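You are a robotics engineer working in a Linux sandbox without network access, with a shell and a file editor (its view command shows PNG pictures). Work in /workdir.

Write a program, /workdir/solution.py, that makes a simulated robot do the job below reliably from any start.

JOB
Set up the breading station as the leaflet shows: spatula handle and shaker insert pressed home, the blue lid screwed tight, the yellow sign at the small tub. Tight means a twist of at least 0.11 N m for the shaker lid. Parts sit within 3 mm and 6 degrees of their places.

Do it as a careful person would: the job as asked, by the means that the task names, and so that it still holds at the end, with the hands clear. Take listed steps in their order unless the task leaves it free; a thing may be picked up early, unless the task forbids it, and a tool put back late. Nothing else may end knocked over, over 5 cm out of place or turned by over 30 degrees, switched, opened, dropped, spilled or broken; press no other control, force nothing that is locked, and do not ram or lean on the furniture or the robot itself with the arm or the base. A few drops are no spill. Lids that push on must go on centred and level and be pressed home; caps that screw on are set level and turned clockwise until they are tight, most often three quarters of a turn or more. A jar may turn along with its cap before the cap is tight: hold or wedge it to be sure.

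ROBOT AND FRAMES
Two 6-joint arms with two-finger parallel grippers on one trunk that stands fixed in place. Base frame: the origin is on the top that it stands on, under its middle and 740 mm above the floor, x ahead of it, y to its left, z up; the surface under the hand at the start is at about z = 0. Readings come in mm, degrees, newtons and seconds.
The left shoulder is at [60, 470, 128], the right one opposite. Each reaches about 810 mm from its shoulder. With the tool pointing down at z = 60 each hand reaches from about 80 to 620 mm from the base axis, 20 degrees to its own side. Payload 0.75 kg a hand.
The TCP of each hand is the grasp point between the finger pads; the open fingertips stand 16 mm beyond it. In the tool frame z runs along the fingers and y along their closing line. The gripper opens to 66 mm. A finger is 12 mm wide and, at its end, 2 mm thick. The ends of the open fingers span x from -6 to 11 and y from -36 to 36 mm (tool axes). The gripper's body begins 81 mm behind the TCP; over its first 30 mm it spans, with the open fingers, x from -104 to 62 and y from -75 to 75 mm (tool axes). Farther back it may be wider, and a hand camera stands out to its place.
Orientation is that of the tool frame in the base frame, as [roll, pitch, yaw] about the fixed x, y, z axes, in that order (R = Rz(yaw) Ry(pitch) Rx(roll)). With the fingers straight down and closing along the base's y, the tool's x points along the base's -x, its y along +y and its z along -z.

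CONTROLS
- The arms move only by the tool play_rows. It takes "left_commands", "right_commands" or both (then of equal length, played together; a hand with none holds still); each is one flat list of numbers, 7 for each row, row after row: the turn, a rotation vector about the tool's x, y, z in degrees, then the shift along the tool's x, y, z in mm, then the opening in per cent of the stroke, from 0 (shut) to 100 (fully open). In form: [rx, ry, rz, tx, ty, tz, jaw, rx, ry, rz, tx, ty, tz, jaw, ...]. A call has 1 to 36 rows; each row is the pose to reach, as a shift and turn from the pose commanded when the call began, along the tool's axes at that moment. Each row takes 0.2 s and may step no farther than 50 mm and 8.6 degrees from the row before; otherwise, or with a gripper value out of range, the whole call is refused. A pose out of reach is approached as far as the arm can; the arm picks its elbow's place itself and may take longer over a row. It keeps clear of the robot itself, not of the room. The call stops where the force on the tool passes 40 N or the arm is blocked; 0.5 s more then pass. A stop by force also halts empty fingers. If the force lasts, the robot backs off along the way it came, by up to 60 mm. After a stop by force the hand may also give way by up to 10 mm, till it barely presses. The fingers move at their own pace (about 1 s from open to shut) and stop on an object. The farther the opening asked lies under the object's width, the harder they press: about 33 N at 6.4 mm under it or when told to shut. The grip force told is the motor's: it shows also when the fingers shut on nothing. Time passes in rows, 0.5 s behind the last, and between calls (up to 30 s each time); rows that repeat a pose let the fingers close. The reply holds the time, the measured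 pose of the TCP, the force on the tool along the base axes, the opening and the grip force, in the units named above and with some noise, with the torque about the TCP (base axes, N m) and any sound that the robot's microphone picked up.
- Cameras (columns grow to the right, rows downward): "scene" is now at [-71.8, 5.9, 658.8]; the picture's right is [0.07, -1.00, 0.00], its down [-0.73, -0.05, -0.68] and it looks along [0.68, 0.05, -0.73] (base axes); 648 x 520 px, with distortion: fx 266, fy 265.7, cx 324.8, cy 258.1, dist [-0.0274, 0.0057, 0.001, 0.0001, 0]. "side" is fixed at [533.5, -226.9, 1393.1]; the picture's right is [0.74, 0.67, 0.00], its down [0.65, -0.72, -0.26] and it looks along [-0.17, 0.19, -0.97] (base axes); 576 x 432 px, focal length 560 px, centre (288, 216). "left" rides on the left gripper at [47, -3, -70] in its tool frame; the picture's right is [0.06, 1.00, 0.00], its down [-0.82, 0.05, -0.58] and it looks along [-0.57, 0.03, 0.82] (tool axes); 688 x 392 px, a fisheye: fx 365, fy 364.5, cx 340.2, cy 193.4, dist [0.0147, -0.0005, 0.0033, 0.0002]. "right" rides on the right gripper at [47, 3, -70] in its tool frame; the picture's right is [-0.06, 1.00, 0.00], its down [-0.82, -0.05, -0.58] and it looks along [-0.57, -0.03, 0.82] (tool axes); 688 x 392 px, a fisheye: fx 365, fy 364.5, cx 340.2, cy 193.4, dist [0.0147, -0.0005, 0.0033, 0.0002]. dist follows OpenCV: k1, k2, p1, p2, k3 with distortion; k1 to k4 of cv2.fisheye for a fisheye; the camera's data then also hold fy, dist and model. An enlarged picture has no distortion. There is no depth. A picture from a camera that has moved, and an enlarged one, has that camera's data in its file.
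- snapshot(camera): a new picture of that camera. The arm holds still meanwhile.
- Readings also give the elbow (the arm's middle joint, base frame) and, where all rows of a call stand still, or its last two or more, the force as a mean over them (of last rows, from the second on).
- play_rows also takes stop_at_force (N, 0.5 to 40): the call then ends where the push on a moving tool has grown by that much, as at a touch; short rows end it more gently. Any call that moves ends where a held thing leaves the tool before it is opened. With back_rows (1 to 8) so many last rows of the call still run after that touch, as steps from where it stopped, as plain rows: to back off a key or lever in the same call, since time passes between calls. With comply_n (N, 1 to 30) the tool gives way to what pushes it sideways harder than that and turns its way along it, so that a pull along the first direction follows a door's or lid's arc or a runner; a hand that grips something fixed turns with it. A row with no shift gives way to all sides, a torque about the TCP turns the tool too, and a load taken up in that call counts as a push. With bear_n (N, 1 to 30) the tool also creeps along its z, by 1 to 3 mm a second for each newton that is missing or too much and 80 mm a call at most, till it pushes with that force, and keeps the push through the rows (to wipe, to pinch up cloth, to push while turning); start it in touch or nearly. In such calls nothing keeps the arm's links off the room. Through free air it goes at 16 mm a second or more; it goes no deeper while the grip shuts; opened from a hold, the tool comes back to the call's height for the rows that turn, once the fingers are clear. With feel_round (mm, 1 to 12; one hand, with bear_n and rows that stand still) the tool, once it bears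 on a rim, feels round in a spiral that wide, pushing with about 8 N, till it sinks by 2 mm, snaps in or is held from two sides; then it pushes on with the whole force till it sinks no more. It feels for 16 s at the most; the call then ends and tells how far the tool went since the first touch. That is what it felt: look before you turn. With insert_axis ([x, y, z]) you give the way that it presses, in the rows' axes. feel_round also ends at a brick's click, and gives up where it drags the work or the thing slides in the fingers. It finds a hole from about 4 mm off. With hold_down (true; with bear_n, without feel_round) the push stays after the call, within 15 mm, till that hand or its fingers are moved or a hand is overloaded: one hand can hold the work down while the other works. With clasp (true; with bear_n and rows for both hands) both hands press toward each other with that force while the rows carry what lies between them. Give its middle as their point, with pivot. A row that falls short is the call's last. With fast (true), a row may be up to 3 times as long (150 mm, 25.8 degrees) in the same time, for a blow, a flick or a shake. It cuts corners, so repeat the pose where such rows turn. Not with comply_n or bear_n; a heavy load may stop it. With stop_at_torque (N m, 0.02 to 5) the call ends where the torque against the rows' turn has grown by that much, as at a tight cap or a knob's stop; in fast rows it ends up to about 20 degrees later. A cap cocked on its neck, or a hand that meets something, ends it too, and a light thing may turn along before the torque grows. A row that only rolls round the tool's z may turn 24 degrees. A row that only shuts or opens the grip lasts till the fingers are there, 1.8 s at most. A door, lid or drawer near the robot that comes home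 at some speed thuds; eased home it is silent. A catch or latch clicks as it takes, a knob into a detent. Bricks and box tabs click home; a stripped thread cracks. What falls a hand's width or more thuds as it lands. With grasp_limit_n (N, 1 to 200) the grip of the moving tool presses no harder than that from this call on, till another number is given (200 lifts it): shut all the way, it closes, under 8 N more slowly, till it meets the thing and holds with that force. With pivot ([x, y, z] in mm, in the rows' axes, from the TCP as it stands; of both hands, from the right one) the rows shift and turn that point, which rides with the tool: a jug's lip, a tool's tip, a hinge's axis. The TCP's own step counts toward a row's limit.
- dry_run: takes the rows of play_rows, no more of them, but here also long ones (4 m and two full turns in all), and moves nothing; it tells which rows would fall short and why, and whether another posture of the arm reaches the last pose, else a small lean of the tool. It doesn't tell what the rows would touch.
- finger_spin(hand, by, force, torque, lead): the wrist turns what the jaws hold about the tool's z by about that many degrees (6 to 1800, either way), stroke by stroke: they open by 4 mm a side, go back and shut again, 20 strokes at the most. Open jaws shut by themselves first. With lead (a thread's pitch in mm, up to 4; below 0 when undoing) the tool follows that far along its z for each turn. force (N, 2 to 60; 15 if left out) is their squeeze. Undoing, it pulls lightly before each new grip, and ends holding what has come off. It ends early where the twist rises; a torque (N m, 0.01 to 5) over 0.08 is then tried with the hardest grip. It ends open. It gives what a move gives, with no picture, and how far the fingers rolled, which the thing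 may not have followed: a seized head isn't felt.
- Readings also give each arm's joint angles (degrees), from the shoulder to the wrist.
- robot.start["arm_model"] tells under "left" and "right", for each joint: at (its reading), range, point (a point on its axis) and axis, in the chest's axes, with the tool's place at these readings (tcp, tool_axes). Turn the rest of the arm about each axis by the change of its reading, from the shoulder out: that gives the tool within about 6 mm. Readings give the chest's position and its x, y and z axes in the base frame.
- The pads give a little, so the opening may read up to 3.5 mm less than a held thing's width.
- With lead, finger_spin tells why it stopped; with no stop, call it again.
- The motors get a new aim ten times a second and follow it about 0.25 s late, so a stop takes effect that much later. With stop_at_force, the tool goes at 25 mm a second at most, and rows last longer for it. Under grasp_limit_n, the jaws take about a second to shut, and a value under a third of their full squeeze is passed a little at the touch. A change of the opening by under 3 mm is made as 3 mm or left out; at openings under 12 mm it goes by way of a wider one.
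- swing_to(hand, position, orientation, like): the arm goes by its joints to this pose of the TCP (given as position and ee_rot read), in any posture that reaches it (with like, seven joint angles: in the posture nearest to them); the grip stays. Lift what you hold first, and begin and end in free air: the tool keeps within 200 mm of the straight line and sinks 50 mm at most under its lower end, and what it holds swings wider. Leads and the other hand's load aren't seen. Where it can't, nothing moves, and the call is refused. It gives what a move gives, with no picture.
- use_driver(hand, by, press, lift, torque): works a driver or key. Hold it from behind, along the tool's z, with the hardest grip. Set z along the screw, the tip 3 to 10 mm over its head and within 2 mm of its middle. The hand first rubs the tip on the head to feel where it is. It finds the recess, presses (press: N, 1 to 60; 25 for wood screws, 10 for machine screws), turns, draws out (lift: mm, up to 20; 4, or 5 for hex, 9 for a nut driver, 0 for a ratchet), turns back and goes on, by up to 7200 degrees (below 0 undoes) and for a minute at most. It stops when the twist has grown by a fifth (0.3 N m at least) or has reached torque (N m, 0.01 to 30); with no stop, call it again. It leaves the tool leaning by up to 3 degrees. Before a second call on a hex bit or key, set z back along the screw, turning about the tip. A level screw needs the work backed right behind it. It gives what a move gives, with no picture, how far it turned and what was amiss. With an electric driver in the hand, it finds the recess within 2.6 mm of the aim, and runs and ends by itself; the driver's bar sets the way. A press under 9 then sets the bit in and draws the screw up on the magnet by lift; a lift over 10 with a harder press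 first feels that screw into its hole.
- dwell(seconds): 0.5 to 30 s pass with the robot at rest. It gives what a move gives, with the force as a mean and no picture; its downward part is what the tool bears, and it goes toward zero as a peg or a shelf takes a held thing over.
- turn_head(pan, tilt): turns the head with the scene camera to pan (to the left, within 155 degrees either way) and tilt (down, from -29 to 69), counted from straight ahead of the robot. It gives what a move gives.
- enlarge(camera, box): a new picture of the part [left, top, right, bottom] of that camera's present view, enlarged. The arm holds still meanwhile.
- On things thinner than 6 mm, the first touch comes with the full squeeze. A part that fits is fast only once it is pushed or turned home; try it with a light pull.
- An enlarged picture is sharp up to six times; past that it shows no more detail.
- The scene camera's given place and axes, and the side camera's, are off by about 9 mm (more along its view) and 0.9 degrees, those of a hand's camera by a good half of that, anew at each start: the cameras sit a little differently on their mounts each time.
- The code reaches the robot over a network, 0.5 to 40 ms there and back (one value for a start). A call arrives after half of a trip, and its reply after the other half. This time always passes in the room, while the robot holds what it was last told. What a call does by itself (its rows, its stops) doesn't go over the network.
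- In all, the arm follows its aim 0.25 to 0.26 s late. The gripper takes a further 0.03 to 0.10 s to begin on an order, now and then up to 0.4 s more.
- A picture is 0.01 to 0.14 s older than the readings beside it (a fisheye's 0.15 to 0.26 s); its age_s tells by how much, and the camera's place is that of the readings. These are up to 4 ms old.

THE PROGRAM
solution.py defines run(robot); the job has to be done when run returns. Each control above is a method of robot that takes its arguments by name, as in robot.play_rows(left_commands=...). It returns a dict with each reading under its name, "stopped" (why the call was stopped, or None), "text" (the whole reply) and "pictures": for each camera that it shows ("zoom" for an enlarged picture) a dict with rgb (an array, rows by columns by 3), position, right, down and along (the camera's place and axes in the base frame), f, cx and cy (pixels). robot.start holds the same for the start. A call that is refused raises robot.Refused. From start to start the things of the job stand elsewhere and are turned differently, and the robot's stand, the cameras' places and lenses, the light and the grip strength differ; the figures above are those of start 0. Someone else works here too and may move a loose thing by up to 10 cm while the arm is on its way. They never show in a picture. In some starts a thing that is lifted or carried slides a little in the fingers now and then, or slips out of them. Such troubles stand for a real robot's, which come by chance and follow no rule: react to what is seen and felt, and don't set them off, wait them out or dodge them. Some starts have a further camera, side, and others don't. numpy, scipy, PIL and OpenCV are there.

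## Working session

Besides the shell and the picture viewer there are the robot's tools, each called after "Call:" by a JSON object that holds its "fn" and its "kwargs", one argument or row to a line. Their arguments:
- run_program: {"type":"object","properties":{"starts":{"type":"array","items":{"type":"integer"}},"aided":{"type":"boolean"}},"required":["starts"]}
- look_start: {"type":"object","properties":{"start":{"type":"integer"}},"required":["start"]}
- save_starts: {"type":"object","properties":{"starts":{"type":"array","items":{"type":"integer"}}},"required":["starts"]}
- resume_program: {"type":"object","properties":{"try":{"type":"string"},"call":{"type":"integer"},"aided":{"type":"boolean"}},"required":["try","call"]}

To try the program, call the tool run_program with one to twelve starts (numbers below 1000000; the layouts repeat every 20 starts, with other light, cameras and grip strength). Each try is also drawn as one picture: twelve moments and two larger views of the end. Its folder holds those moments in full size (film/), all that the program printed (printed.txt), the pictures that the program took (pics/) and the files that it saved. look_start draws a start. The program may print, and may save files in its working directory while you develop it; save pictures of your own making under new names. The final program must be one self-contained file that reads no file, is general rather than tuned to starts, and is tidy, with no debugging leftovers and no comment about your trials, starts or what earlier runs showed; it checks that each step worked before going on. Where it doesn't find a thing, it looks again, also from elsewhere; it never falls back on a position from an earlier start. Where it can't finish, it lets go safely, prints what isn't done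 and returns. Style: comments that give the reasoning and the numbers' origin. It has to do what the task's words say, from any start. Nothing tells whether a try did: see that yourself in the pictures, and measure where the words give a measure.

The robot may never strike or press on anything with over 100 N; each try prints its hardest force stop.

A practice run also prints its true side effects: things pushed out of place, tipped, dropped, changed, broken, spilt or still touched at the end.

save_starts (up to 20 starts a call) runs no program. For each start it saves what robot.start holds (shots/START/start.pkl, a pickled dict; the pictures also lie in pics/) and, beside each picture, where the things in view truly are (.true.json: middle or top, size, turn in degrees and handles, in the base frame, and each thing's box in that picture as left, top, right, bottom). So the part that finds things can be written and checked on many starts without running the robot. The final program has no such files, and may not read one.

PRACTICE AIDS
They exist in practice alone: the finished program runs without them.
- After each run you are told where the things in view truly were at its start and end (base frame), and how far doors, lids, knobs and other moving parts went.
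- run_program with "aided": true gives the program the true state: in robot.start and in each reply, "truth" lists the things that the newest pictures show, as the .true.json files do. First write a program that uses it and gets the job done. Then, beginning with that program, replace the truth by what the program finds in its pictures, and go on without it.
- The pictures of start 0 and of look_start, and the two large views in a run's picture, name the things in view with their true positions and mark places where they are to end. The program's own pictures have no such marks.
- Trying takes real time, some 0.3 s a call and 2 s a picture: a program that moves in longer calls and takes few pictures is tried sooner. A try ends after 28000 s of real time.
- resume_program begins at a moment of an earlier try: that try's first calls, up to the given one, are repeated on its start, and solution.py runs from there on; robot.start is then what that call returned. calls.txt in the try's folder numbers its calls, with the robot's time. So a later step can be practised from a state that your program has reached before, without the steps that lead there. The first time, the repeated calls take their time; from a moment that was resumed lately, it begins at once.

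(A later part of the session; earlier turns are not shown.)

```bash
cd /workdir && cat src/i_scout.py src/gh_hunt.py
```

```text
# ---------------------------------------------------------------------------------------------
# Moving about, and getting to know the place.
# ---------------------------------------------------------------------------------------------

CARGO = {"utensil tray": ["sifter", "shaker", "lid", "insert", "spatula head", "spatula handle"],
         "tub tray": ["large tub", "small tub", "yellow sign", "orange sign"]}
PARTS = list(itertools.chain(*CARGO.values()))
HEAD_POSES = [(5, 58), (20, 50), (-12, 50)]  # pan and tilt; the first has the whole work in the picture's middle


class Mover:
    def __init__(self, robot):
        self.cell = Cell(robot)
        self.belief, self.planner, self.arms = self.cell.belief, Planner(self.cell), self.cell.arms

    def travel(self, arm, joints):
        """Takes an arm somewhere, with open fingers unless they hold something. If it is stopped it tries once more."""
        for _ in range(2):
            stations = self.planner.route(arm, joints)
            arm.jaw = arm.jaw if arm.load else STROKE
            stopped = arm.follow(stations, 30.0 if arm.load else 45.0)
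            if not stopped:
                return
        raise Trouble(f"the {arm.name} arm was stopped on its way: {stopped}")

    @staticmethod
    def slide(arm, goal, step=15.0):
        stopped = arm.follow(arm.line(goal), step) and arm.follow(arm.line(goal), step)
        if stopped:
            raise Trouble(f"the {arm.name} hand was stopped: {stopped}")

    @staticmethod
    def resting(arm):
        """Beside its shoulder an arm hides nothing and is in nobody's way."""
        side = np.sign(arm.model.shoulder[1])
        return arm.joints_for(tool_down(arm.model.shoulder + [110, 130 * side, 150], 40 * side))

    def is_resting(self, arm):
        return np.abs(arm.joints - self.resting(arm)).max() < 10

    def rest(self, *arms):
        """Of two arms, one may be in the other's way; that one then goes second."""
        for arm in arms[:-1]:
            with contextlib.suppress(Trouble):
                self.rest(arm)
        for arm in arms[::-1]:
            if not self.is_resting(arm):
                self.travel(arm, self.resting(arm))

    @staticmethod
    def fingers(arm):
        return apply(arm.tool, block(40, arm.opening + 50, -45, TIP + 10))


class Scout(Mover):
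    def __init__(self, robot):
        super().__init__(robot)
        self.memory = None, {}  # the head's whole picture at the last survey, and where the parts then were
        self.misses = collections.Counter()  # hunts in a row that did not find a part

    def clear_view(self):
        """Nothing is known yet, so the hands draw in and up, well over the tallest part (174 mm), before they swing aside."""
        for arm in self.arms.values():
            out = (arm.tool[:3, 3] - arm.model.shoulder) * [1, 1, 0]
            high = arm.model.shoulder * [1, 1, 0] + unit(out) * min(np.linalg.norm(out), 400) + 280 * Z
            arm.jaw = STROKE
            for joints in (arm.joints_for(pose(high, arm.tool[:3, :3])), self.resting(arm)):
                if arm.follow([joints], 45.0):
                    arm.follow([joints], 45.0)

    def turn_head(self, pan, tilt):
        self.cell.call("turn_head", pan=pan, tilt=tilt)
        return self.cell.picture("scene")

    def find_furniture(self):
        """Finds board, leaflet and trays with what is on them; what is missing is sought again with the head turned."""
        known = self.belief.frames
        for head in HEAD_POSES:
            self.turn_head(*head)
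            for name in ("board", "leaflet"):
                if name not in known:
                    self.locate(name, WORK_MIDDLE, 450)
            for _ in STANDS:
                self.find_tray([name for name in STANDS if name not in known])
            if all(name in known for name in FURNITURE):
                if head != HEAD_POSES[0]:
                    self.turn_head(*HEAD_POSES[0])
                return
        raise Trouble("not to be seen: " + ", ".join(name for name in FURNITURE if name not in known))

    def locate(self, name, middle, radius):
        """Seeks board, leaflet or a tray in the whole picture, and takes its pose from an enlarged one. Returns that, or None."""
        cell = self.cell
        best = cell.seek(cell.picture("scene"), name, middle, radius)
        if best:
            picture = cell.picture("scene", apply(best[1], THINGS[name].corners * 1.15))
            fits = [cell.try_at(picture, name, best[1] @ pose(rotation=Z * flip), slack, slack / 2.7)
                    for slack in (4, 9) for flip in (0, 180)[:1 + (name in STANDS)]]
            best = max(fits, key=lambda fit: fit[0])
            if best[0] > GOOD_MATCH:
                cell.enter(picture, name, best[1])
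                return picture
        return None

    def find_tray(self, trays):
        cell = self.cell
        rough = trays and cell.seek(cell.picture("scene"), trays[0], WORK_MIDDLE, 650)
        if not rough:
            return
        picture = cell.picture("scene", apply(rough[1], block(260, 350, 0, 60)))
        # From afar the trays look alike, and so do their ends; the stands and what stands in them tell.
        options = []
        for tray, flip in itertools.product(trays, (0, 180)):
            quality, place = cell.try_at(picture, tray, rough[1] @ pose(rotation=Z * flip), 5, 2)
            filled = np.mean([self.stand_for(picture, name, tray, place)[0] for name in CARGO[tray] if name in IN_STANDS])
            note(f"      {tray} {flip}: {quality:.2f} {filled:.2f}")  #DBG
            options.append((quality + filled / 2, tray, place))
        _, tray, place = max(options, key=lambda option: option[0])
        cell.enter(picture, tray, place)
        for name in CARGO[tray]:
            if name in IN_STANDS:
                stand = self.stand_for(picture, name, tray, self.belief.pose(tray))[1]
                self.belief.put(name, Frame(tray, stand), scatter_of(1.2, 1.2, 0.6, 1.5, 1.5, 2))
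                if cell.observe(picture, name) is not False:
                    continue
                self.belief.forget(name)
            found = cell.seek(picture, name, self.belief.pose(tray)[:3, 3], 190, tries=3)
            if found:
                cell.enter(picture, name, self.facing(name, found[1], self.belief.pose(tray)))

    def stand_for(self, picture, name, tray, place):
        """Of a tray's stands that fit a thing, the one that shows its colour best: (how well, the thing's pose on the tray)."""
        fitting = [pose((x, y, TRAY_FLOOR)) for x, y, width, _, _, wall in STANDS[tray]
                   if abs(width - 2 * wall - 2 * THINGS[name].high[0]) < 5]
        return max(((self.cell.colour_at(picture, name, place @ stand), stand) for stand in fitting), key=lambda option: option[0])

    @staticmethod
    def facing(name, place, like):
        """Of the poses that look the same, the one that is turned most like another."""
        off = yaw_of(inverse(like) @ place)
        return place @ pose(rotation=Z * (wrap(off, THINGS[name].period or 1e-6) - off))

    def calibrate(self, arm):
        """Three views of known things in different postures tell the arm's errors to a few millimetres."""
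        side, board = np.sign(arm.model.shoulder[1]), self.belief.pose("board")[:3, 3]
        tray = min(STANDS, key=lambda name: np.linalg.norm(self.belief.pose(name)[:3, 3] - arm.model.shoulder))
        for target, yaw, dip, distance, marks in ((board, -70, 42, 460, ["board"]), (board, -105, 35, 470, ["board"]),
                                                  (self.belief.pose(tray)[:3, 3], -25, 65, 360, [tray, *CARGO[tray][:2]])):
            self.travel(arm, arm.joints_for(self.planner.aimed(arm, target, yaw * side, dip, distance)))
            self.cell.look(arm.name, [arm.name, *marks])
            self.cell.look("scene", [arm.name], self.fingers(arm))
            note_state(self)  #DBG
        self.rest(arm)

    def track(self, support):
        """Board and trays are light and slide when a part rubs on them. Returns the picture that shows one, or None.
        One that has slid along an edge still fits by half, so the match has to be a good one."""
        for slack in (8, 35):
            self.belief.loosen(support, scatter_of(slack, slack, 0, 0, 0, slack / 3.5))
            before = self.belief.pose(support)  #DBG
            picture = self.cell.picture("scene", self.cell.corners(support, 2 * slack))
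            if self.cell.observe(picture, support, 0.6 if slack < 20 else 0.5):
                note(f"   tracked {support} {difference(before, self.belief.pose(support))[[0, 1, 5]].round(1)}")  #DBG
                return picture
        return None

    def relocate(self, support):
        return self.track(support) or self.locate(support, self.belief.pose(support)[:3, 3], 150)

    def survey(self, covered=()):
        """A part may have fallen, or someone else may have moved one. With both arms out of the way, looks whether each
        is where it is believed to be, and seeks those that are not."""
        cell, belief = self.cell, self.belief
        self.rest(*self.arms.values())
        for support in (*SUPPORTS, None):
            picture = support and self.relocate(support)
            for name in PARTS:
                if name not in belief.frames:
                    cell.lose(name)
                elif name not in (*cell.doubtful, *covered) and belief.root(name) == (support or name):
                    belief.loosen(name, scatter_of(0.7, 0.7, 0, 0, 0, 0.7))
                    if not picture or cell.observe(picture, name) is False:
                        picture = None
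                        if cell.observe(cell.picture("scene", cell.corners(name, 20)), name) is False:
                            cell.lose(name)
        whole = cell.picture("scene"), belief.pose("view")
        # What fell may hide what it fell on, so it comes first.
        for name in [name for name in cell.doubtful if self.misses[name] < 3]:
            self.misses[name] = 0 if self.find(name, *whole) else self.misses[name] + 1
        if not cell.doubtful:
            self.memory = whole[0], {name: belief.pose(name) for name in PARTS}
        self.rest(*self.arms.values())

    def spots(self, name, picture, eye, near):
        """Where in the head's whole picture a thing may be. Returns how likely each pixel is the thing's, and spots of the
        table with the doubt about each (mm), likeliest first. Since the last survey only what has moved shows a change."""
        (before, poses), view = self.memory, inverse(eye)
        changed, left = np.ones(picture.size[::-1], np.float32), np.zeros(picture.size[::-1], np.uint8)
        if before:
            change = np.linalg.norm(picture.colour - before.colour, axis=2)
            changed = np.clip(change / (3 * np.median(change)) - 1, 0, 1)  # the median is the grain
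            outline = cv2.convexHull(picture.project(apply(view @ poses[name], THINGS[name].corners)).astype(np.int32))
            left = cv2.dilate(cv2.fillConvexPoly(left, outline, 1), np.ones((5, 5)))
        likely = np.where(left, 0.6, changed) * (picture.tinted(TINTS[name]) if name in TINTS else 1)
        size = np.sort(THINGS[name].high - THINGS[name].low)[1:].mean()
        heat = cv2.GaussianBlur(np.float32(likely * np.where(left, 0.2, 1)), (0, 0), size * picture.focal[0] / 2100)
        grid = np.array(np.meshgrid(np.arange(60, 700, 4), np.arange(-700, 700, 4), 0)).reshape(3, -1).T
        heat = View.at(heat, picture.project(apply(view, grid)))
        # What shows no change is hidden, most likely near where it was last.
        merit, out = (heat + 0.02) / (1 + (np.linalg.norm(grid[:, :2] - near[:2], axis=1) / 200) ** 2), []
        for _ in range(4 + 3 * self.misses[name]):
            best = merit.argmax()
            out.append((grid[best].astype(float), 8 + THINGS[name].high.max() / 6 if heat[best] > 0.1 else 45))
            merit = merit * (np.linalg.norm(grid - grid[best], axis=1) > 70)
        return likely, out

    def close_views(self, name, spot):
        """Views of a spot by the head's camera, and by the hands' from two other sides, or more after a hunt has failed."""
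        cell, reach = self.cell, max(THINGS[name].high - THINGS[name].low) + 100
        around = spot + block(reach, reach, 0, 70)
        self.rest(*self.arms.values())
        views, eyes = [cell.keep(cell.picture("scene", around), name)], []
        for _ in range(2 + self.misses[name]):
            outlooks = [(*self.planner.outlook(arm, around, (35, 50, 65), eyes), arm) for arm in self.arms.values()]
            _, joints, arm = min(outlooks, key=lambda outlook: outlook[0])
            if joints is not None:
                with contextlib.suppress(Trouble):
                    self.rest(cell.other(arm))
                    self.travel(arm, joints)
                    picture = cell.picture(arm.name)
                    for support in SUPPORTS:
                        cell.observe(picture, support)
                    views.append(cell.keep(picture, name))
                    eyes.append(self.belief.pose("view")[:3, 3])
        return views

    def find(self, name, picture, eye):
        """Seeks a thing that may lie anyhow, spot by spot, and enters it. A fair match, as a milky tub may give, counts
        only if no spot gives a good one. Returns whether it was found."""
        cell, belief = self.cell, self.belief
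        note(f"   FIND {name}")  #DBG
        last = belief.pose(name if name in belief.frames else next(tray for tray in CARGO if name in CARGO[tray]))
        likely, spots = self.spots(name, picture, eye, last[:3, 3])
        best = FAIR_MATCH, None
        for spot, spread in spots:
            hunt = Hunt(name, View(picture, eye, None, likely), self.close_views(name, spot), self.misses[name])
            for guess in hunt.guesses(spot, spread) + [place for place in (last, self.memory[1].get(name)) if place is not None]:
                quality, place = hunt.refine(guess)
                # It rests on something and lies in nothing.
                gap = least_gap(apply(place, THINGS[name].blocks), self.planner.obstacles(but=cell.doubtful))
                note(f"      hunt {name} spot {spot} {spread:.0f}: q {quality:.2f} gap {gap:.1f} at {apply(place, THINGS[name].middle).round()} tilt {tilt_of(place):.0f}")  #DBG
                if quality - 0.1 * (abs(gap) > 6) > best[0]:
                    best = quality - 0.1 * (abs(gap) > 6), hunt.right_way_up(place)
            if best[0] > GOOD_MATCH:
                break
        place = best[1]
        if place is None:
            return False
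        riders = [other for other in belief.things() if belief.frames[other].parent == name]
        for rider in riders:
            belief.hang(rider, None)
        lever = carried(-place[:3, :3] @ THINGS[name].middle)
        belief.put(name, Frame("board", inverse(belief.pose("board")) @ place), np.zeros((6, 6)))
        belief.hang(name, None)
        belief.loosen(name, lever @ scatter_of(1.2, 1.2, 1.2, 1.5, 1.5, 1.5) @ lever.T)
        belief.hang(name, cell.support_at(apply(place, THINGS[name].middle)))
        cell.doubtful.remove(name)
        note_found(self, name, best[0])  #DBG
        return True


# ---------------------------------------------------------------------------------------------
# A part that fell can lie anyhow, so its pose is sought in several pictures at once.
# ---------------------------------------------------------------------------------------------

class View:
    """A picture that is kept, with the camera's pose, what hides things in it, and how likely each pixel is a given thing's."""

    def __init__(self, picture, eye, screens, likely):
        self.picture, self.inverse, self.screens, self.likely = picture, inverse(eye), screens, np.float32(likely)
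        self.blurred = functools.cache(lambda cell: cv2.GaussianBlur(self.likely, (0, 0), cell / 2))
        # Where edges lie thick, as on the sifter's grid, any outline finds some.
        self.clutter = functools.cache(lambda cell: cv2.GaussianBlur(picture.edge_map(cell).mean(0, dtype=np.float32), (0, 0), 3) / 255)

    @staticmethod
    def at(image, pixels):
        column, row = (np.clip(pixels[..., k] + 0.5, 0, image.shape[1 - k] - 1).astype(np.int32) for k in (0, 1))
        return image[row, column]


class Hunt:
    """Many guesses climb toward a better fit of a thing's colour and edges to all views, from coarse to fine."""

    def __init__(self, name, whole, close, seed):
        self.thing, self.whole, self.close, self.random = THINGS[name], whole, close, np.random.default_rng(seed)
        shape, blocks, self.half = self.thing.shape, self.thing.blocks - self.thing.middle, (self.thing.high - self.thing.low) / 2
        ways = shape.edges[:, 1] - shape.edges[:, 0]
        # An edge between two facets of a rounded side is seldom an outline, so it gets fewer points.
        bend = np.degrees(np.arccos(np.clip((shape.normals[:, 0] * shape.normals[:, 1]).sum(1), -1, 1)))
        run = np.cumsum(np.linalg.norm(ways, axis=1) * np.maximum(shape.trust[:, 0] * np.minimum(bend + 10, 100) / 100, shape.trust[:, 1]))
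        marks = (np.arange(130) + 0.5) * run[-1] / 130
        edge = np.searchsorted(run, marks)
        points = shape.edges[edge, 1] - ways[edge] * ((run[edge] - marks) / np.diff(run, prepend=0)[edge])[:, None] - self.thing.middle
        self.points, self.normals, self.trust = np.float32([points, points + unit(ways[edge])]), shape.normals[edge], shape.trust[edge]
        sides = blocks[:, [1, 3, 4]] - blocks[:, :1]
        volume = np.abs(np.linalg.det(sides))
        which = self.random.choice(len(blocks), 48, p=volume / volume.sum())
        self.bulk = np.float32(blocks[which, 0] + np.einsum("ij,ijk->ik", self.random.uniform(size=(48, 3)), sides[which]))

    def scores(self, turns, middles, scale, edges=True):
        """How well each pose fits, within about scale mm. It cannot lie below the table."""
        total = np.minimum(middles[:, 2] + (turns[:, 2] @ (self.thing.blocks.reshape(-1, 3) - self.thing.middle).T).min(1) + scale, 0) / 20
        for view in [self.whole, *self.close]:
            axes, origins = np.float32(view.inverse[:3, :3] @ turns), np.float32(apply(view.inverse, middles))
            picture, across = view.picture, axes.transpose(0, 2, 1)
            cell = int(2 ** np.clip(np.round(np.log2(scale * picture.focal[0] / np.linalg.norm(origins[0]))), 0, 4))
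            eye = -np.einsum("nij,ni->nj", axes, origins)
            # The more of the picture a pose explains, the better it is; a bar seen end on explains little.
            area = np.abs(unit(eye)) @ unit(1 / self.half)
            total += (0.3 + 0.7 * area) * (view.at(view.blurred(cell), picture.project(self.bulk @ across + origins[:, None])).mean(1) - 0.2)
            if edges:
                pixels, ahead = (picture.project(points @ across + origins[:, None]) for points in self.points)
                first, second = ((eye @ n.T - (n * self.points[0]).sum(1)) / np.linalg.norm(eye, axis=1)[:, None] for n in self.normals.transpose(1, 0, 2))
                weight = np.where(np.minimum(first, second) > 0.2, self.trust[:, 1], self.trust[:, 0]) * (np.maximum(first, second) > -0.1)
                lengths = np.sqrt(np.maximum(1 - (unit(eye) @ (self.points[1] - self.points[0]).T) ** 2, 0))
                fits = picture.edginess(pixels, ahead - pixels, cell) - view.at(view.clutter(cell), pixels / cell + 0.5)
                total += 1.5 * (fits * weight * lengths).sum(1) / (weight.sum(1) + 15)
        return total

    def best(self, turns, middles, scale, count):
        """The best poses that differ by more than scale; those that a turn about z makes alike count as one."""
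        score = np.concatenate([self.scores(turns[k:k + 1000], middles[k:k + 1000], scale) for k in range(0, len(turns), 1000)])
        spin = turns[:, :, :1] * turns[:, None, :, 0] * self.half[0] * (self.thing.period == 180)
        marks = np.c_[middles, turns[:, :, 2] * self.half.max(), spin.reshape(-1, 9) / 2]
        if self.thing.period == 90:
            marks = np.c_[marks, (turns[:, :, 0] ** 4 + turns[:, :, 1] ** 4) * self.half[0]]
        order, chosen = np.argsort(-score), []
        while len(order) and len(chosen) < count:
            chosen.append(order[0])
            order = order[np.linalg.norm(marks[order] - marks[order[0]], axis=1) > scale]
        return turns[chosen], middles[chosen]

    def guesses(self, spot, spread):
        """Poses for the thing, best first. It lies within about spread mm of the head's line of sight to a spot of the table."""
        count, random, eye = 60000, self.random, inverse(self.whole.inverse)[:3, 3]
        # Most things that fall stay near upright, and most come to lie low.
        tilted = Rotation.from_rotvec(random.normal(size=(count // 2, 3)) * [0.4, 0.4, 0]) * Rotation.from_rotvec(np.outer(random.uniform(0, 2 * np.pi, count // 2), Z))
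        turns = np.r_[tilted.as_matrix(), Rotation.from_quat(random.normal(size=(count // 2, 4))).as_matrix()]
        heights = 70 * random.uniform(size=count) ** 2 - (turns[:, 2] @ (self.thing.corners - self.thing.middle).T).min(1)
        middles = spot + np.outer(heights / eye[2], eye - spot) + random.normal(size=(count, 3)) * [spread, spread, 0]
        coarse = np.clip(self.half.max() / 5, 5, 10)
        better = np.argsort(-np.concatenate([self.scores(turns[k:k + 5000], middles[k:k + 5000], coarse, False) for k in range(0, count, 5000)]))[:12000]
        turns, middles = turns[better], middles[better]
        levers = np.sqrt((self.half ** 2).sum() - self.half ** 2)
        for scale, number in zip(coarse * np.array([1, 0.6, 0.35, 0.2]), (160, 80, 40, 16)):
            turns, middles = self.best(turns, middles, scale, number)
            for _ in range(5):
                steps = random.normal(size=(len(turns), 24, 6)) * random.uniform(0.2, 1, (len(turns), 24, 1)) * scale
                steps[:, 0] = 0
                turned = turns[:, None] @ Rotation.from_rotvec(steps[..., 3:].reshape(-1, 3) / levers).as_matrix().reshape(-1, 24, 3, 3)
                slid = middles[:, None] + steps[..., :3]
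                climb = np.arange(len(turns)), self.scores(turned.reshape(-1, 3, 3), slid.reshape(-1, 3), scale).reshape(-1, 24).argmax(1)
                turns, middles = turned[climb], slid[climb]
        return [pose(middle - rotation @ self.thing.middle, rotation) for rotation, middle in zip(*self.best(turns, middles, 4.0, 6))]

    def refine(self, place):
        """Draws a guess onto the edges of all views. Returns how well it then fits them, and the pose."""
        lever = carried(-place[:3, :3] @ self.thing.middle)
        for slack in (2.0, 1.0):
            scatter = scatter_of(*[slack] * 3, *np.degrees(slack / np.sqrt((self.half ** 2).sum() - self.half ** 2)))
            scatter, fits = lever @ in_axes(place) @ scatter @ in_axes(place).T @ lever.T, []
            for view in self.close:
                # Each view is itself off by about 0.7 mm.
                axes, own = in_axes(view.inverse), scatter_of(0.7, 0.7, 0.7, 0.2, 0.2, 0.2)
                fit = match(view.picture, self.thing.shape, view.inverse @ place, axes @ (scatter + own) @ axes.T, view.screens, keep=1)
                if fit and fit.count >= 25:
                    gain = scatter @ np.linalg.inv(scatter + own)
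                    place = moved(place, gain @ axes.T @ fit.step)
                    scatter = scatter - gain @ (scatter + own - np.linalg.inv(np.linalg.inv(scatter + own) + axes.T @ fit.information @ axes)) @ gain.T
                fits.append((fit.quality, min(fit.count, 100)) if fit and fit.count >= 25 else (0.25, 40))
        quality, weight = np.array(fits).T
        return quality @ weight / weight.sum(), place

    def pattern(self, place):
        """Above 0 if the views show a pattern where the thing has one, below 0 if it is plain there."""
        total = 0.0
        for view, (points, ways, normal) in itertools.product(self.close, self.thing.patterns):
            local, ahead = apply(view.inverse @ place, [points, points + 0.1 * ways])
            slant, pixels = -unit(local.mean(0)) @ (view.inverse @ place)[:3, :3] @ normal, view.picture.project(local)
            if slant > 0.3:
                cell = 1 if view.picture.focal[0] < 1.2 * local[0, 2] else 2
                shown = view.picture.edginess(pixels, view.picture.project(ahead) - pixels, cell) - 0.25
                total += slant * (shown * ~hidden(local, view.screens)).mean()
        return total

    def right_way_up(self, place):
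        """Of a pose and the one upside down from it, the one that the thing's patterns bear out."""
        return max((place, self.thing.upside_down(place)), key=self.pattern)
```

```bash
cd /workdir && cat src/g_sight.py src/f_arm.py
```

```text
# ---------------------------------------------------------------------------------------------
# Sight: taking pictures, following known things in them, and seeking things that are not known.
# ---------------------------------------------------------------------------------------------

GOOD_MATCH, FAIR_MATCH = 0.45, 0.38  # true matches mostly reach 0.5 to 0.9, chance ones stay under 0.37
SUPPORTS = {"board": BOARD_TOP, "utensil tray": TRAY_FLOOR, "tub tray": TRAY_FLOOR}
FURNITURE = (*SUPPORTS, "leaflet")
SIGNS = ("yellow sign", "orange sign")
IN_STANDS = ("spatula head", "spatula handle", *SIGNS)  # these may lean a little
WORK_MIDDLE = np.array([400.0, 0, 0])  # of the table's part that the arms reach


class Cell:
    """The robot with its belief."""

    def __init__(self, robot):
        self.robot, self.belief, self.at_rest, self.sounds = robot, Belief(), True, ""
        self.doubtful = []  # things that are no longer where the belief has them, in the order in which they went
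        self.arms = {name: Arm(self, name) for name in ("left", "right")}
        self.lenses = {name: Lens(robot.start["pictures"][name]) for name in ("scene", "left", "right")}
        self.belief.put("head", Frame(None, self.lenses["scene"].stated), np.zeros((6, 6)))
        self.belief.put("scene camera", Frame("head", np.eye(4)), scatter_of(6, 6, 10, 0.7, 0.7, 0.7))

    def call(self, control, **arguments):
        try:
            reply = getattr(self.robot, control)(**arguments)
        except self.robot.Refused as refusal:
            raise Trouble(f"{control} was refused: {refusal}") from refusal
        for arm in self.arms.values():
            before = arm.linkage.reading
            arm.take(reply)
            # What the error model leaves out grows with the way that the joints have gone.
            way = np.abs(arm.linkage.reading - before).sum()
            self.belief.loosen(arm.name, way / 100 * scatter_of(0.04, 0.04, 0.04, 0.08, 0.08, 0.08, 0, 0))
        self.at_rest = control == "dwell"
        self.sounds += str(reply.get("heard", ""))
        return reply

    def check_loads(self):
        """Fingers that have shut farther than on their load have lost it. Till it is found again the belief has it
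        on the ground straight below."""
        for arm in self.arms.values():
            name = arm.load
            if name and arm.opening < max(arm.held_at - 4, arm.held_at / 2):
                self.belief.hang(name, None)
                corners = self.corners(name)
                self.belief.frames[name].local[2, 3] -= corners[:, 2].min() - self.ground(corners).max()
                self.lose(name)
                raise Trouble(f"the {name} slipped out of the fingers")

    def lose(self, name):
        if name not in self.doubtful:
            self.doubtful.append(name)

    def other(self, arm):
        return self.arms["left" if arm.name == "right" else "right"]

    def picture(self, camera, around=None):
        """A picture, enlarged about some points if they are given; its pose is the belief's frame "view"."""
        if not self.at_rest:
            self.call("dwell", seconds=0.5)  # the arm still creeps by half a millimetre when a move returns
            self.check_loads()
        box = None if around is None else self.box(camera, around)
        if box is None:
            picture = Picture(self.robot.snapshot(camera=camera)["pictures"][camera])
        else:
            picture = Picture(self.robot.enlarge(camera=camera, box=box)["pictures"]["zoom"])
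        if camera == "scene" and box is None:
            self.belief.frames["head"].local = picture.stated
        nominal = self.belief.pose("head") if camera == "scene" else self.arms[camera].reading @ self.arms[camera].mount
        aim = pose(rotation=(inverse(nominal) @ picture.stated)[:3, :3])
        shake = (0.05, 0.01) if camera == "scene" else (0.25, 0.07)
        self.belief.put("view", Frame(camera + " camera", aim), scatter_of(*np.repeat(shake, 3)))
        note_picture(self, camera, picture)  #DBG
        return picture

    def box(self, camera, points):
        lens, local = self.lenses[camera], apply(inverse(self.belief.pose(camera + " camera")), points)
        pixels = lens.project(local)
        half = np.maximum(np.ptp(pixels, axis=0) / 2 + 6, lens.size.min() / 12)
        if local[:, 2].min() < 20 or half.max() > 0.45 * lens.size.min():
            return None
        middle = np.clip((pixels.min(0) + pixels.max(0)) / 2, half, lens.size - half)
        return np.r_[middle - half, middle + half].tolist()

    def corners(self, name, margin=0.0):
        thing = THINGS[name]
        return apply(self.belief.pose(name), thing.corners + margin * np.sign(thing.corners - thing.middle))

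    def screens(self, but, behind):
        """Faces of all that may hide something, but for one thing or pair of fingers and the arm behind the camera."""
        faces = [apply(self.belief.pose(name), THINGS[name].shape.faces) for name in self.belief.things()
                 if name != but and name not in self.doubtful]
        for arm in self.arms.values():
            if arm.name != but:
                faces.append(apply(arm.tool, finger_shape(arm.opening).faces))
            if arm is not behind:
                faces.append(faces_of(arm.blocks(arm.joints, arm.opening)[1]))
        return np.concatenate(faces)

    def screens_in_view(self, but):
        behind = next((arm for arm in self.arms.values() if self.belief.rides_on("view", arm.name)), None)
        return apply(inverse(self.belief.pose("view")), self.screens(but, behind))

    def keep(self, picture, name):
        """The newest picture as a view in which to hunt for a thing."""
        likely = picture.tinted(TINTS[name]) if name in TINTS else np.full(picture.size[::-1], 0.2)
        return View(picture, self.belief.pose("view"), self.screens_in_view(name), likely)

    def fit(self, picture, name, narrow=False):
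        """Matches a thing, or a hand's fingers, near where the belief has it. Returns the match and what learn needs."""
        shape = finger_shape(self.arms[name].opening) if name in self.arms else THINGS[name].shape
        place, slope = self.belief.relative(name, "view")
        # No shape is exact, so each view of it has a small error of its own.
        own = (0.35, 0.4) if name in self.arms else (1.2, 0.3) if name in (*STANDS, "leaflet") else (0.15, 0.12)
        scatter = slope @ self.belief.covariance @ slope.T + scatter_of(*np.repeat(own, 3))
        if narrow:
            found = Match(picture, shape, place, scatter, self.screens_in_view(name), np.zeros(6))
        else:
            found = match(picture, shape, place, scatter, self.screens_in_view(name))
        note_match(self, picture, name, found, place)  #DBG
        return found, slope, scatter

    def observe(self, picture, name, least=GOOD_MATCH):
        """Learns from a thing in a picture. True if it is there, False if it is not, None if the picture cannot tell."""
        found, slope, scatter = self.fit(picture, name)
        if found is None or found.count < 25:
            return None
        if found.merit < least - 0.01 or found.surprise > 40:
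            return False
        self.belief.learn(slope, scatter, found.information, found.evidence)
        return True

    def look(self, camera, names, around=None):
        picture = self.picture(camera, around)
        return {name: self.observe(picture, name) for name in names if name in self.belief.frames}

    def is_over(self, support, points):
        if support not in self.belief.frames:
            return np.zeros(len(points), bool)
        return (np.abs(apply(inverse(self.belief.pose(support)), points)[:, :2]) < THINGS[support].high[:2]).all(1)

    def support_at(self, point):
        return next((name for name in SUPPORTS if self.is_over(name, point[None])[0]), None)

    def ground(self, points):
        """Height of the table, tray or board at some points."""
        return np.max([level * self.is_over(name, points) for name, level in SUPPORTS.items()], axis=0)

    def candidates(self, picture, name, middle, radius):
        """Upright poses within a circle of the table where a thing's colour and outline fit the picture.
        Each comes with its score and with the coarseness of the grid that was tried."""
        thing, view = THINGS[name], inverse(self.belief.pose("view"))
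        pixel = apply(view, np.r_[middle[:2], 0])[2] / picture.focal[0]
        cell = int(2 ** np.clip(np.round(np.log2(np.sort(thing.high - thing.low)[1] / pixel / 16)), 1, 4))
        pitch = cell * pixel
        ticks = np.arange(-radius, radius + 1, pitch)
        grid = np.array(np.meshgrid(ticks, ticks, 0)).reshape(3, -1).T
        grid = grid[np.linalg.norm(grid, axis=1) <= radius] + np.r_[middle[:2], 0]
        ground = self.ground(grid)
        if name in FURNITURE:
            grid = grid[(ground == 0) & (np.abs(grid[:, 0] - WORK_MIDDLE[0]) < 300)]
        else:
            grid[:, 2] = ground
        grid = grid[picture.inside(picture.project(apply(view, grid + thing.middle)))]
        if name in TINTS and len(grid):
            spots = np.outer([0.2, 0.5, 0.8], Z) * thing.high[2]
            pixels = picture.project(apply(view, grid[:, None] + spots))
            tint = cv2.blur(picture.tinted(TINTS[name]), (3 * cell,) * 2 if name in FURNITURE else (3, 3))
            grid = grid[tint[tuple(np.clip(pixels, 0, picture.size - 1).astype(int).T[::-1])].max(0) > 0.3]
        turns = int(np.radians(thing.period) * np.linalg.norm(thing.high[:2]) / 1.25 / pitch) + 1
        found = []
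        for yaw in np.arange(turns if len(grid) else 0) * thing.period / turns:
            turned, anchor = pose(rotation=Z * yaw), np.median(grid, axis=0)
            place = view @ shifted(turned, anchor)
            outline = Outline(picture, thing.shape, place, np.zeros((0, 4, 3)), count=120, margin=-500)
            if len(outline.points) < 12:
                continue
            shifts = (grid - anchor) @ view[:3, :3].T
            better = np.argsort(-outline.slid_scores(place, shifts, cell, every=4))[:100 + len(grid) // 20]
            scores = outline.slid_scores(place, shifts[better], cell)
            found += [(scores[k], shifted(turned, grid[better[k]]), (pitch, thing.period / turns)) for k in np.argsort(-scores)[:12]]
        return found

    def seek(self, picture, name, middle, radius, tries=4):
        """The best pose for a thing in a picture as (quality, pose), or None. The belief is left as it was."""
        found = sorted(self.candidates(picture, name, middle, radius), key=lambda candidate: -candidate[0])
        tried, best = [], None
        for score, guess, (pitch, step) in found:
            corners = apply(guess, THINGS[name].corners)
            if any(np.linalg.norm(corners - other, axis=1).max() < 3 * pitch for other in tried) or self.taken(name, guess, 1.5 * pitch):
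                continue
            if len(tried) == tries or (best and score < 0.75 * found[0][0]):
                break
            tried.append(corners)
            fit = self.try_at(picture, name, guess, pitch, step)
            note(f"      seek {name} {guess[:3, 3].round()} {yaw_of(guess):.0f} {score:.2f} -> {fit[0]:.2f}")  #DBG
            if fit[0] > (best[0] if best else GOOD_MATCH):
                best = fit
        return best

    def try_at(self, picture, name, guess, shift, yaw):
        """Quality and pose of a thing's best match near a guess that may be off by some shift and yaw."""
        known, view = self.belief.traced("view")
        # The guess takes up the camera's error across the table, but not that of its height and tilt.
        slope = np.diag([0, 0, 1, 1, 1, 0]) @ carried(guess[:3, 3] - known[:3, 3]) @ view
        scatter = slope @ self.belief.covariance @ slope.T + scatter_of(0.7 * shift, 0.7 * shift, 1, 1, 1, 0.7 * yaw + 0.1)
        place = inverse(known) @ guess
        fit = match(picture, THINGS[name].shape, place, in_axes(known).T @ scatter @ in_axes(known), self.screens_in_view(name), keep=1)
        return (0.0, guess) if fit is None or fit.count < 25 else (fit.quality, known @ moved(place, fit.step))

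    def colour_at(self, picture, name, place):
        """0 to 1: how far the picture has a thing's colour where its upper half would be."""
        spots = apply(inverse(self.belief.pose("view")) @ place, np.outer([0.6, 0.7, 0.8, 0.9], Z) * THINGS[name].high[2])
        return float(picture.sample(picture.tinted(TINTS[name]), picture.project(spots)[None]).mean())

    def taken(self, name, place, slack):
        """Whether a thing at this pose would lie in another one; trays, board and leaflet don't share any ground."""
        if name in FURNITURE:
            others = [apply(self.belief.pose(other), THINGS[other].corners * [1, 1, 50]) for other in self.belief.things()
                      if other != name and other in FURNITURE]
            return bool(others) and least_gap(apply(place, THINGS[name].corners * [1, 1, 50])[None], np.array(others)) < -10 - slack
        others = self.belief.blocks([other for other in self.belief.things() if other not in (name, *SUPPORTS, *self.doubtful)])
        return len(others) > 0 and least_gap(apply(place, THINGS[name].blocks), others) < -4 - slack

    def enter(self, picture, name, place):
        """Puts a thing that was found into the belief, as well known as the picture shows it and resting on its ground."""
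        view = self.belief.pose("view")
        self.belief.put(name, Frame("view", inverse(view) @ place), scatter_of(8, 8, 15, 2, 2, 2))
        found, slope, scatter = self.fit(picture, name, narrow=True)
        if found.count:
            self.belief.learn(slope, scatter, found.information, found.evidence)
        self.belief.hang(name, None)
        place = self.belief.pose(name)
        height = 0 if name in FURNITURE else self.ground(place[None, :3, 3])[0]
        play = (0.2, 0.05, 0.05) if name in FURNITURE else (0.6, 1.5, 1.5) if name in IN_STANDS else (0.6, 0.3, 0.3)
        self.belief.assume(name, None, flat_pose(*place[:2, 3], height, yaw_of(place)), scatter_of(1e3, 1e3, *play, 1e3))
        if name not in FURNITURE:
            self.belief.hang(name, self.support_at(place[:3, 3]))
        note(f"   enter {name} {self.belief.pose(name)[:3, 3].round(1)} {yaw_of(self.belief.pose(name)):.1f}")  #DBG


# ---------------------------------------------------------------------------------------------
# The arms. "Joints" are always the true angles; the readings lack the zeros that the belief finds.
# ---------------------------------------------------------------------------------------------

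class Trouble(Exception):
    """A step did not go as planned."""


class Arm:
    def __init__(self, cell, name):
        self.cell, self.name, self.camera = cell, name, name + " camera"
        start, belief = cell.robot.start, cell.belief
        self.model = Kinematics(start["arm_model"][name], np.array(start["chest position"]))
        self.linkage = Linkage(name + " foot", self.model)
        self.take(start)
        self.mount = inverse(self.reading) @ Lens(start["pictures"][name]).stated
        # Spreads of the errors of foot, joint zeros, link lengths and camera mount, as calibrations of both arms gave them.
        foot, axes = carried(-self.model.shoulder), in_axes(self.mount)
        belief.put(name + " foot", Frame(None, np.eye(4)), foot @ scatter_of(3, 3, 3, 0.45, 0.45, 0.45) @ foot.T)
        belief.put(name, self.linkage, scatter_of(1.1, 1.1, 1.1, 2.4, 1.4, 2.4, 1.3, 1.3))
        belief.put(self.camera, Frame(name, self.mount), axes @ scatter_of(3, 3, 5.5, 0.36, 0.36, 0.36) @ axes.T)
        self.heading, self.jaw, self.grasp, self.held_at = np.zeros(6), self.opening, None, 0.0
        self.command = self.command_for(self.joints, self.heading)

    def take(self, reply):
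        angles = Rotation.from_euler("xyz", reply[self.name + "_ee_rot"], degrees=True)
        self.reading = pose(reply[self.name + "_position"], angles.as_matrix())
        self.linkage.reading = self.model.joints(self.reading)
        self.opening = reply[self.name + "_grip_width"]

    @property
    def joints(self):
        return self.linkage.joints

    @property
    def tool(self):
        return self.cell.belief.pose(self.name)

    @property
    def load(self):
        return next((name for name in THINGS if name in self.cell.belief.frames and self.cell.belief.frames[name].parent == self.name), None)

    def tool_at(self, joints):
        return self.cell.belief.pose(self.linkage.parent) @ self.linkage.true.tool(joints)

    def joints_for(self, tool):
        return self.linkage.true.joints(inverse(self.cell.belief.pose(self.linkage.parent)) @ tool)

    def within(self, tool, span):
        """Whether the wrist would be no farther than this from the shoulder."""
        return np.linalg.norm(tool[:3, 3] - tool[:3, 2] * self.model.hand - self.model.shoulder) < span

    def strain(self, joints):
        """0 in an easy posture, rising toward a straight or folded elbow, a straight wrist or a joint's end."""
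        reading = joints - self.linkage.zeros
        spare = np.minimum(reading - self.model.limits[:, 0], self.model.limits[:, 1] - reading).min()
        shares = np.array([(70 - reading[2]) / 36, (reading[2] - 135) / 20, (40 - reading[4]) / 22, (25 - spare) / 19])
        return np.inf if shares.max() > 1 else 3 * (np.maximum(shares, 0) ** 2).sum()

    def blocks(self, joints, opening):
        """The fingers' blocks, and those of the gripper's body and the two links."""
        tool, points, axes = self.linkage.true.chain(joints)
        links = [beam(points[k], points[k + 1], axes[1], 80, 90) for k in (1, 2)]
        foot = self.cell.belief.pose(self.linkage.parent)
        return apply(foot @ tool, finger_blocks(round(opening))), apply(foot, np.r_[apply(tool, BODY), links])

    def command_for(self, joints, heading):
        """What the motors must be told so that the joints come to rest here after moving in the given directions.
        They sag in proportion to the moment arms of upper arm, forearm and hand (in m), and friction holds them
        back by a band; both were fitted to readings of slow moves."""
        tool, points, axes = self.model.chain(joints)
        masses = np.array([points[1:3].mean(0), points[2:4].mean(0), apply(tool, [-8, 0, -110])])
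        beyond = np.arange(6)[:, None] < [2, 4, 6]
        moment = (np.einsum("ijk,ik->ij", np.cross(masses - points[:, None], -Z), axes) * beyond).sum(1) / 1000
        band = np.array([0.22, 0.18 + 0.57 * abs(moment[1]), 0.5, 0.12, 0.1, 0.3])
        return joints - self.linkage.zeros - moment * [0, 1.24, 1.38, 3.2, 4.1, -4.0] + band * heading

    def play(self, commands, **options):
        start = inverse(self.model.tool(self.command))
        steps = [start @ self.model.tool(command) for command in commands]
        rows = [np.r_[turn_of(step), step[:3, 3], np.clip(100 * self.jaw / STROKE, 0, 100)] for step in steps]
        reply = self.cell.call("play_rows", **{self.name + "_commands": np.ravel(rows).tolist()}, **options)
        stopped = reply["stopped"] or next((key for key in reply if "out of reach" in key), None)
        # After a stop the motors just hold the arm where it is.
        self.command = self.command_for(self.joints, 0.0) if stopped else commands[-1]
        self.cell.check_loads()
        return stopped

    def spaced(self, stations, step, angle=7.0):
        """Joint angles from the first station (left out) to the last, with the tool's steps within the limits."""
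        out = []
        for a, b in zip(stations, stations[1:]):
            rates = np.array([self.model.jacobian(a + (b - a) * share) @ (b - a) for share in (0, 0.25, 0.5, 0.75, 1)])
            count = 1.05 * (np.linalg.norm(rates.reshape(-1, 2, 3), axis=2) / [step, angle]).max()
            out += list(np.linspace(a, b, int(count) + 2)[1:])
        return out

    def follow(self, stations, step=40.0, touching=False, **options):
        """Runs through joint stations at step mm a row. Returns why it was stopped, or None."""
        path = self.spaced([self.joints] + list(stations), step, min(7.0, step / 2))
        while path:
            # The rows of one call are all counted from its start, so an error in the command grows with the way.
            before, start, commands = self.joints, self.tool, [self.command]
            at = before
            while path and len(commands) < 25 and np.linalg.norm(difference(start, self.tool_at(at))[3:]) < 125:
                self.heading = np.where(np.abs(path[0] - at) > 0.01, np.sign(path[0] - at), self.heading)
                at = path.pop(0)
                commands += self.spaced([commands[-1], self.command_for(at, self.heading)], 49.0, 8.3)
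            stopped = self.play(commands[1:], **options)
            note(f"         lag {difference(self.tool_at(at), self.tool).round(1)}")  #DBG
            if stopped:
                return stopped
            if not touching:
                # In free air the tool ends within 8 mm of its aim 99 times in 100.
                if np.linalg.norm(difference(self.tool_at(at), self.tool)[:3]) > 10:
                    self.ease()
                    return "it lags"
                self.resync(np.abs(self.joints - before) > 0.15)
        return None

    def resync(self, sliding=True):
        """A joint that has just slid lies at the edge of its band, and any other within it; that tells the command."""
        ahead, behind = self.command_for(self.joints, 1.5), self.command_for(self.joints, -1.5)
        self.command = np.where(sliding, self.command_for(self.joints, self.heading), np.clip(self.command, behind, ahead))

    def line(self, goal, start=None):
        """Joint stations along a straight way of the tool."""
        start = self.tool if start is None else start
        count = int(np.linalg.norm(goal[:3, 3] - start[:3, 3]) / 25) + 1
        return [self.joints_for(between(start, goal, (k + 1) / count)) for k in range(count)]

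    def nudge(self, shift, point):
        """A fine shift, in free air, of a point that rides with the tool. The wrist's joints stick and slip by half a
        degree, so only the three big joints move."""
        rates = carried(point - self.tool[:3, 3]) @ self.linkage.true.jacobian(self.joints)
        before, change = self.joints, np.r_[np.linalg.solve(rates[:3, :3], shift), 0, 0, 0]
        moving = np.abs(change) > 0.04
        # A joint that turns back overshoots if it is given its whole band at once.
        heading = np.sign(change) * np.where(np.sign(change) == self.heading, 1.0, 0.75)
        goal = np.where(moving, self.command_for(before + change, heading), self.command)
        if self.play(self.spaced([self.command, goal], 5.0) + [goal]):
            raise Trouble(f"the {self.name} hand met something")
        went = (self.joints - before) * np.sign(change)
        note(f"         nudge {change[:3].round(2)} went {went[:3].round(2)} rev {(moving & (np.sign(change) != self.heading))[:3].astype(int)}")  #DBG
        sliding = moving & (went > 0.07)
        self.heading = np.where(sliding, np.sign(change), self.heading)
        self.resync(sliding)

    def settle_at(self, goal, tolerance, point):
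        """Brings a point (tool axes) to where it lies with the tool at goal, within a tolerance across and one in height."""
        for _ in range(6):
            at = apply(self.tool, point)
            miss = apply(goal, point) - at
            note(f"      settle {self.name} {miss.round(1)} turn {difference(self.tool, goal)[3:].round(1)}")  #DBG
            if np.linalg.norm(miss / np.repeat(tolerance, (2, 1))) < 1:
                break
            self.nudge(0.85 * miss, at)

    def downward(self):
        """Straight down as the rows must give it: in the axes of the commanded tool, which lacks the joints' zeros."""
        down = np.r_[-self.cell.belief.pose(self.linkage.parent)[2, :3], 0, 0, 0]
        rates = self.model.jacobian(self.joints - self.linkage.zeros) @ np.linalg.solve(self.linkage.true.jacobian(self.joints), down)
        return (unit(rates[:3]) @ self.model.tool(self.command)[:3, :3]).tolist()

    def bear(self, force, rows=5, **options):
        """Presses straight down with a force; the push stays till it is eased."""
        return self.play([self.command] * rows, bear_n=force, insert_axis=self.downward(), **options)

    def ease(self):
        """Takes all push off the tool, which would else spring on by up to 25 mm when the fingers open.
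        The robot does that itself at a stop, so the hand creeps down to the lightest touch."""
        down = np.linalg.solve(self.linkage.true.jacobian(self.joints), np.r_[-Z, 0, 0, 0])
        before = self.joints
        if not self.play([self.command + down * way for way in np.arange(1, 9) * 0.8], stop_at_force=0.5):
            self.heading = np.sign(down)
            self.resync((self.joints - before) * self.heading > 0.15)

    def grip(self, opening, **options):
        self.jaw = opening
        self.play([self.command] * 2, **options)
```

```bash
cd /workdir && ls runs | tail -8; grep -n "out of reach" runs/021_start*/log.txt | head -8; grep -n "TROUBLE" runs/021_start0/log.txt | cut -c1-150 | head -40; cat dev/sub.py; cat dev/build.sh
```

```text
020_start12
020_start13
020_start17
020_start18
020_start3
020_start9
021_start0
021_start13
runs/021_start0/log.txt:5054:3363.6 982.4          #1717 play_rows r 5  F[-10.0, -27.3, 0.1] T[0.45, 1.41, 0.32] w11.2  right hand out of reach, approached as far as the arm can: row 4 (row 4: the arm would meet the other arm; short by 8.0 mm and 3.0 degrees) | stops so far: 4, the hardest at 42 N
runs/021_start0/log.txt:5056:3363.6 982.4 TROUBLE the right arm was stopped on its way: right hand out of reach, approached as far as the arm can
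runs/021_start0/log.txt:5058:3364.4 982.5          #1718 play_rows l 4  F[1.2, 5.3, -0.4] T[-0.23, -0.54, 1.63] w66.0  left hand out of reach, approached as far as the arm can: row 1 (row 1: the arm would meet the other arm; short by 28.0 mm and 2.0 degrees) | stops so far: 4, the hardest at 42 N
runs/021_start0/log.txt:5060:3365.2 982.5          #1719 play_rows l 4  F[4.2, 1.0, 0.4] T[-0.1, -0.56, 1.18] w66.0  left hand out of reach, approached as far as the arm can: row 1 (row 1: the arm would meet the other arm; short by 14.0 mm and 1.0 degrees) | stops so far: 4, the hardest at 42 N
runs/021_start0/log.txt:5069:3368.2 983.8          #1722 play_rows l 21  F[2.5, 2.8, -0.7] T[-0.07, -0.62, 1.25] w66.0  left hand out of reach, approached as far as the arm can: row 1 (row 1: the arm would meet the other arm; short by 33.0 mm and 0.0 degrees) | stops so far: 4, the hardest at 42 N
runs/021_start0/log.txt:5072:3369.3 984.1          #1723 play_rows l 21  F[2.5, 3.6, -0.1] T[-0.03, -0.62, 1.25] w66.0  left hand out of reach, approached as far as the arm can: row 1 (row 1: the arm would meet the other arm; short by 33.0 mm and 1.0 degrees) | stops so far: 4, the hardest at 42 N
runs/021_start0/log.txt:5074:3369.3 984.1 TROUBLE the left arm was stopped on its way: left hand out of reach, approached as far as the arm can
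runs/021_start0/log.txt:5076:3370.1 984.2          #1724 play_rows l 4  F[1.8, 3.4, -1.2] T[-0.04, -0.61, 1.26] w66.0  left hand out of reach, approached as far as the arm can: row 1 (row 1: the arm would meet the other arm; short by 15.0 mm and 1.0 degrees) | stops so far: 4, the hardest at 42 N
374: 160.4  36.8 TROUBLE the spatula handle slipped out of the fingers
626: 298.0  60.7 TROUBLE the shaker is not where it was
723: 352.9  73.5 TROUBLE the shaker slipped out of the fingers
1033: 544.3 121.7 TROUBLE the insert slipped out of the fingers
1226: 656.3 150.4 TROUBLE the insert does not sit right
1338: 705.2 159.8 TROUBLE the insert and its place are not both to be seen
1389: 729.3 165.0 TROUBLE the insert and its place are not both to be seen
1440: 753.5 171.5 TROUBLE the insert and its place are not both to be seen
1885:1059.2 236.2 TROUBLE the lid slipped out of the fingers
2352:1373.7 302.3 TROUBLE the small tub slipped out of the fingers
2710:1563.3 351.3 TROUBLE the sifter slipped out of the fingers
2966:1711.5 392.9 TROUBLE the left hand was stopped: it lags
3006:1735.8 397.2 TROUBLE the left hand was stopped: it lags
3046:1759.8 400.9 TROUBLE the left hand was stopped: it lags
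3472:2117.6 539.9 TROUBLE the fingers did not get the yellow sign
3532:2195.4 585.0 TROUBLE the left hand met something on its way to the yellow sign
3580:2245.0 613.9 TROUBLE the yellow sign is not where it was
3598:2270.3 616.7 TROUBLE the right arm was stopped on its way: it lags
3952:2547.1 724.7 TROUBLE no hand can bring the sifter to its place
4050:2606.8 737.1 TROUBLE the left arm was stopped on its way: it lags
4199:2665.2 750.5 TROUBLE the yellow sign is not where it was
4340:2778.4 798.5 TROUBLE the yellow sign is not where it was
4388:2827.8 826.9 TROUBLE the yellow sign is not where it was
4438:2868.1 837.7 TROUBLE the left hand met something on its way to the yellow sign
4729:3113.9 927.6 TROUBLE the spatula handle and its place are not both to be seen
4782:3138.0 935.4 TROUBLE the spatula handle and its place are not both to be seen
4874:3216.0 942.5 TROUBLE the spatula handle did not go in
5056:3363.6 982.4 TROUBLE the right arm was stopped on its way: right hand out of reach, approached as far as the arm can
5074:3369.3 984.1 TROUBLE the left arm was stopped on its way: left hand out of reach, approached as far as the arm can
5092:3374.8 985.7 TROUBLE the left arm was stopped on its way: left hand out of reach, approached as far as the arm can
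5105:3379.6 987.6 TROUBLE the left arm was stopped on its way: left hand out of reach, approached as far as the arm can
5118:3384.2 989.3 TROUBLE the left arm was stopped on its way: left hand out of reach, approached as far as the arm can
5131:3388.8 990.9 TROUBLE the left arm was stopped on its way: left hand out of reach, approached as far as the arm can
5144:3393.2 992.5 TROUBLE the left arm was stopped on its way: left hand out of reach, approached as far as the arm can
5157:3397.6 994.0 TROUBLE the left arm was stopped on its way: left hand out of reach, approached as far as the arm can
5170:3402.3 995.7 TROUBLE the left arm was stopped on its way: left hand out of reach, approached as far as the arm can
5183:3407.1 997.6 TROUBLE the left arm was stopped on its way: left hand out of reach, approached as far as the arm can
5196:3411.7 999.3 TROUBLE the left arm was stopped on its way: left hand out of reach, approached as far as the arm can
5209:3416.1 1000.8 TROUBLE the left arm was stopped on its way: left hand out of reach, approached as far as the arm can
5222:3421.2 1003.0 TROUBLE the left arm was stopped on its way: left hand out of reach, approached as far as the arm can
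def sub(f,a,b,n=1):
    f='/workdir/'+f; s=open(f).read(); assert a in s,(f,a); open(f,'w').write(s.replace(a,b,n))
def cut(f,a,b,new):
    f='/workdir/'+f; s=open(f).read(); i=s.index(a); j=s.index(b,i) if b else len(s); open(f,'w').write(s[:i]+new+s[j:])
#!/bin/bash
# build.sh [experiment.py] -> development solution.py ; build.sh final -> clean one
cd /workdir
if [ "$1" = final ]; then cat src/*.py | grep -v '#DBG$' > solution.py
else (echo 'import os as _o; _o.environ["OMP_NUM_THREADS"]=_o.environ["OPENBLAS_NUM_THREADS"]="1"'; cat src/*.py dev/hooks.py $1; echo 'cv2.setNumThreads(1)') > solution.py; fi
python3 -c "import ast;ast.parse(open('solution.py').read())" && wc -l solution.py
```

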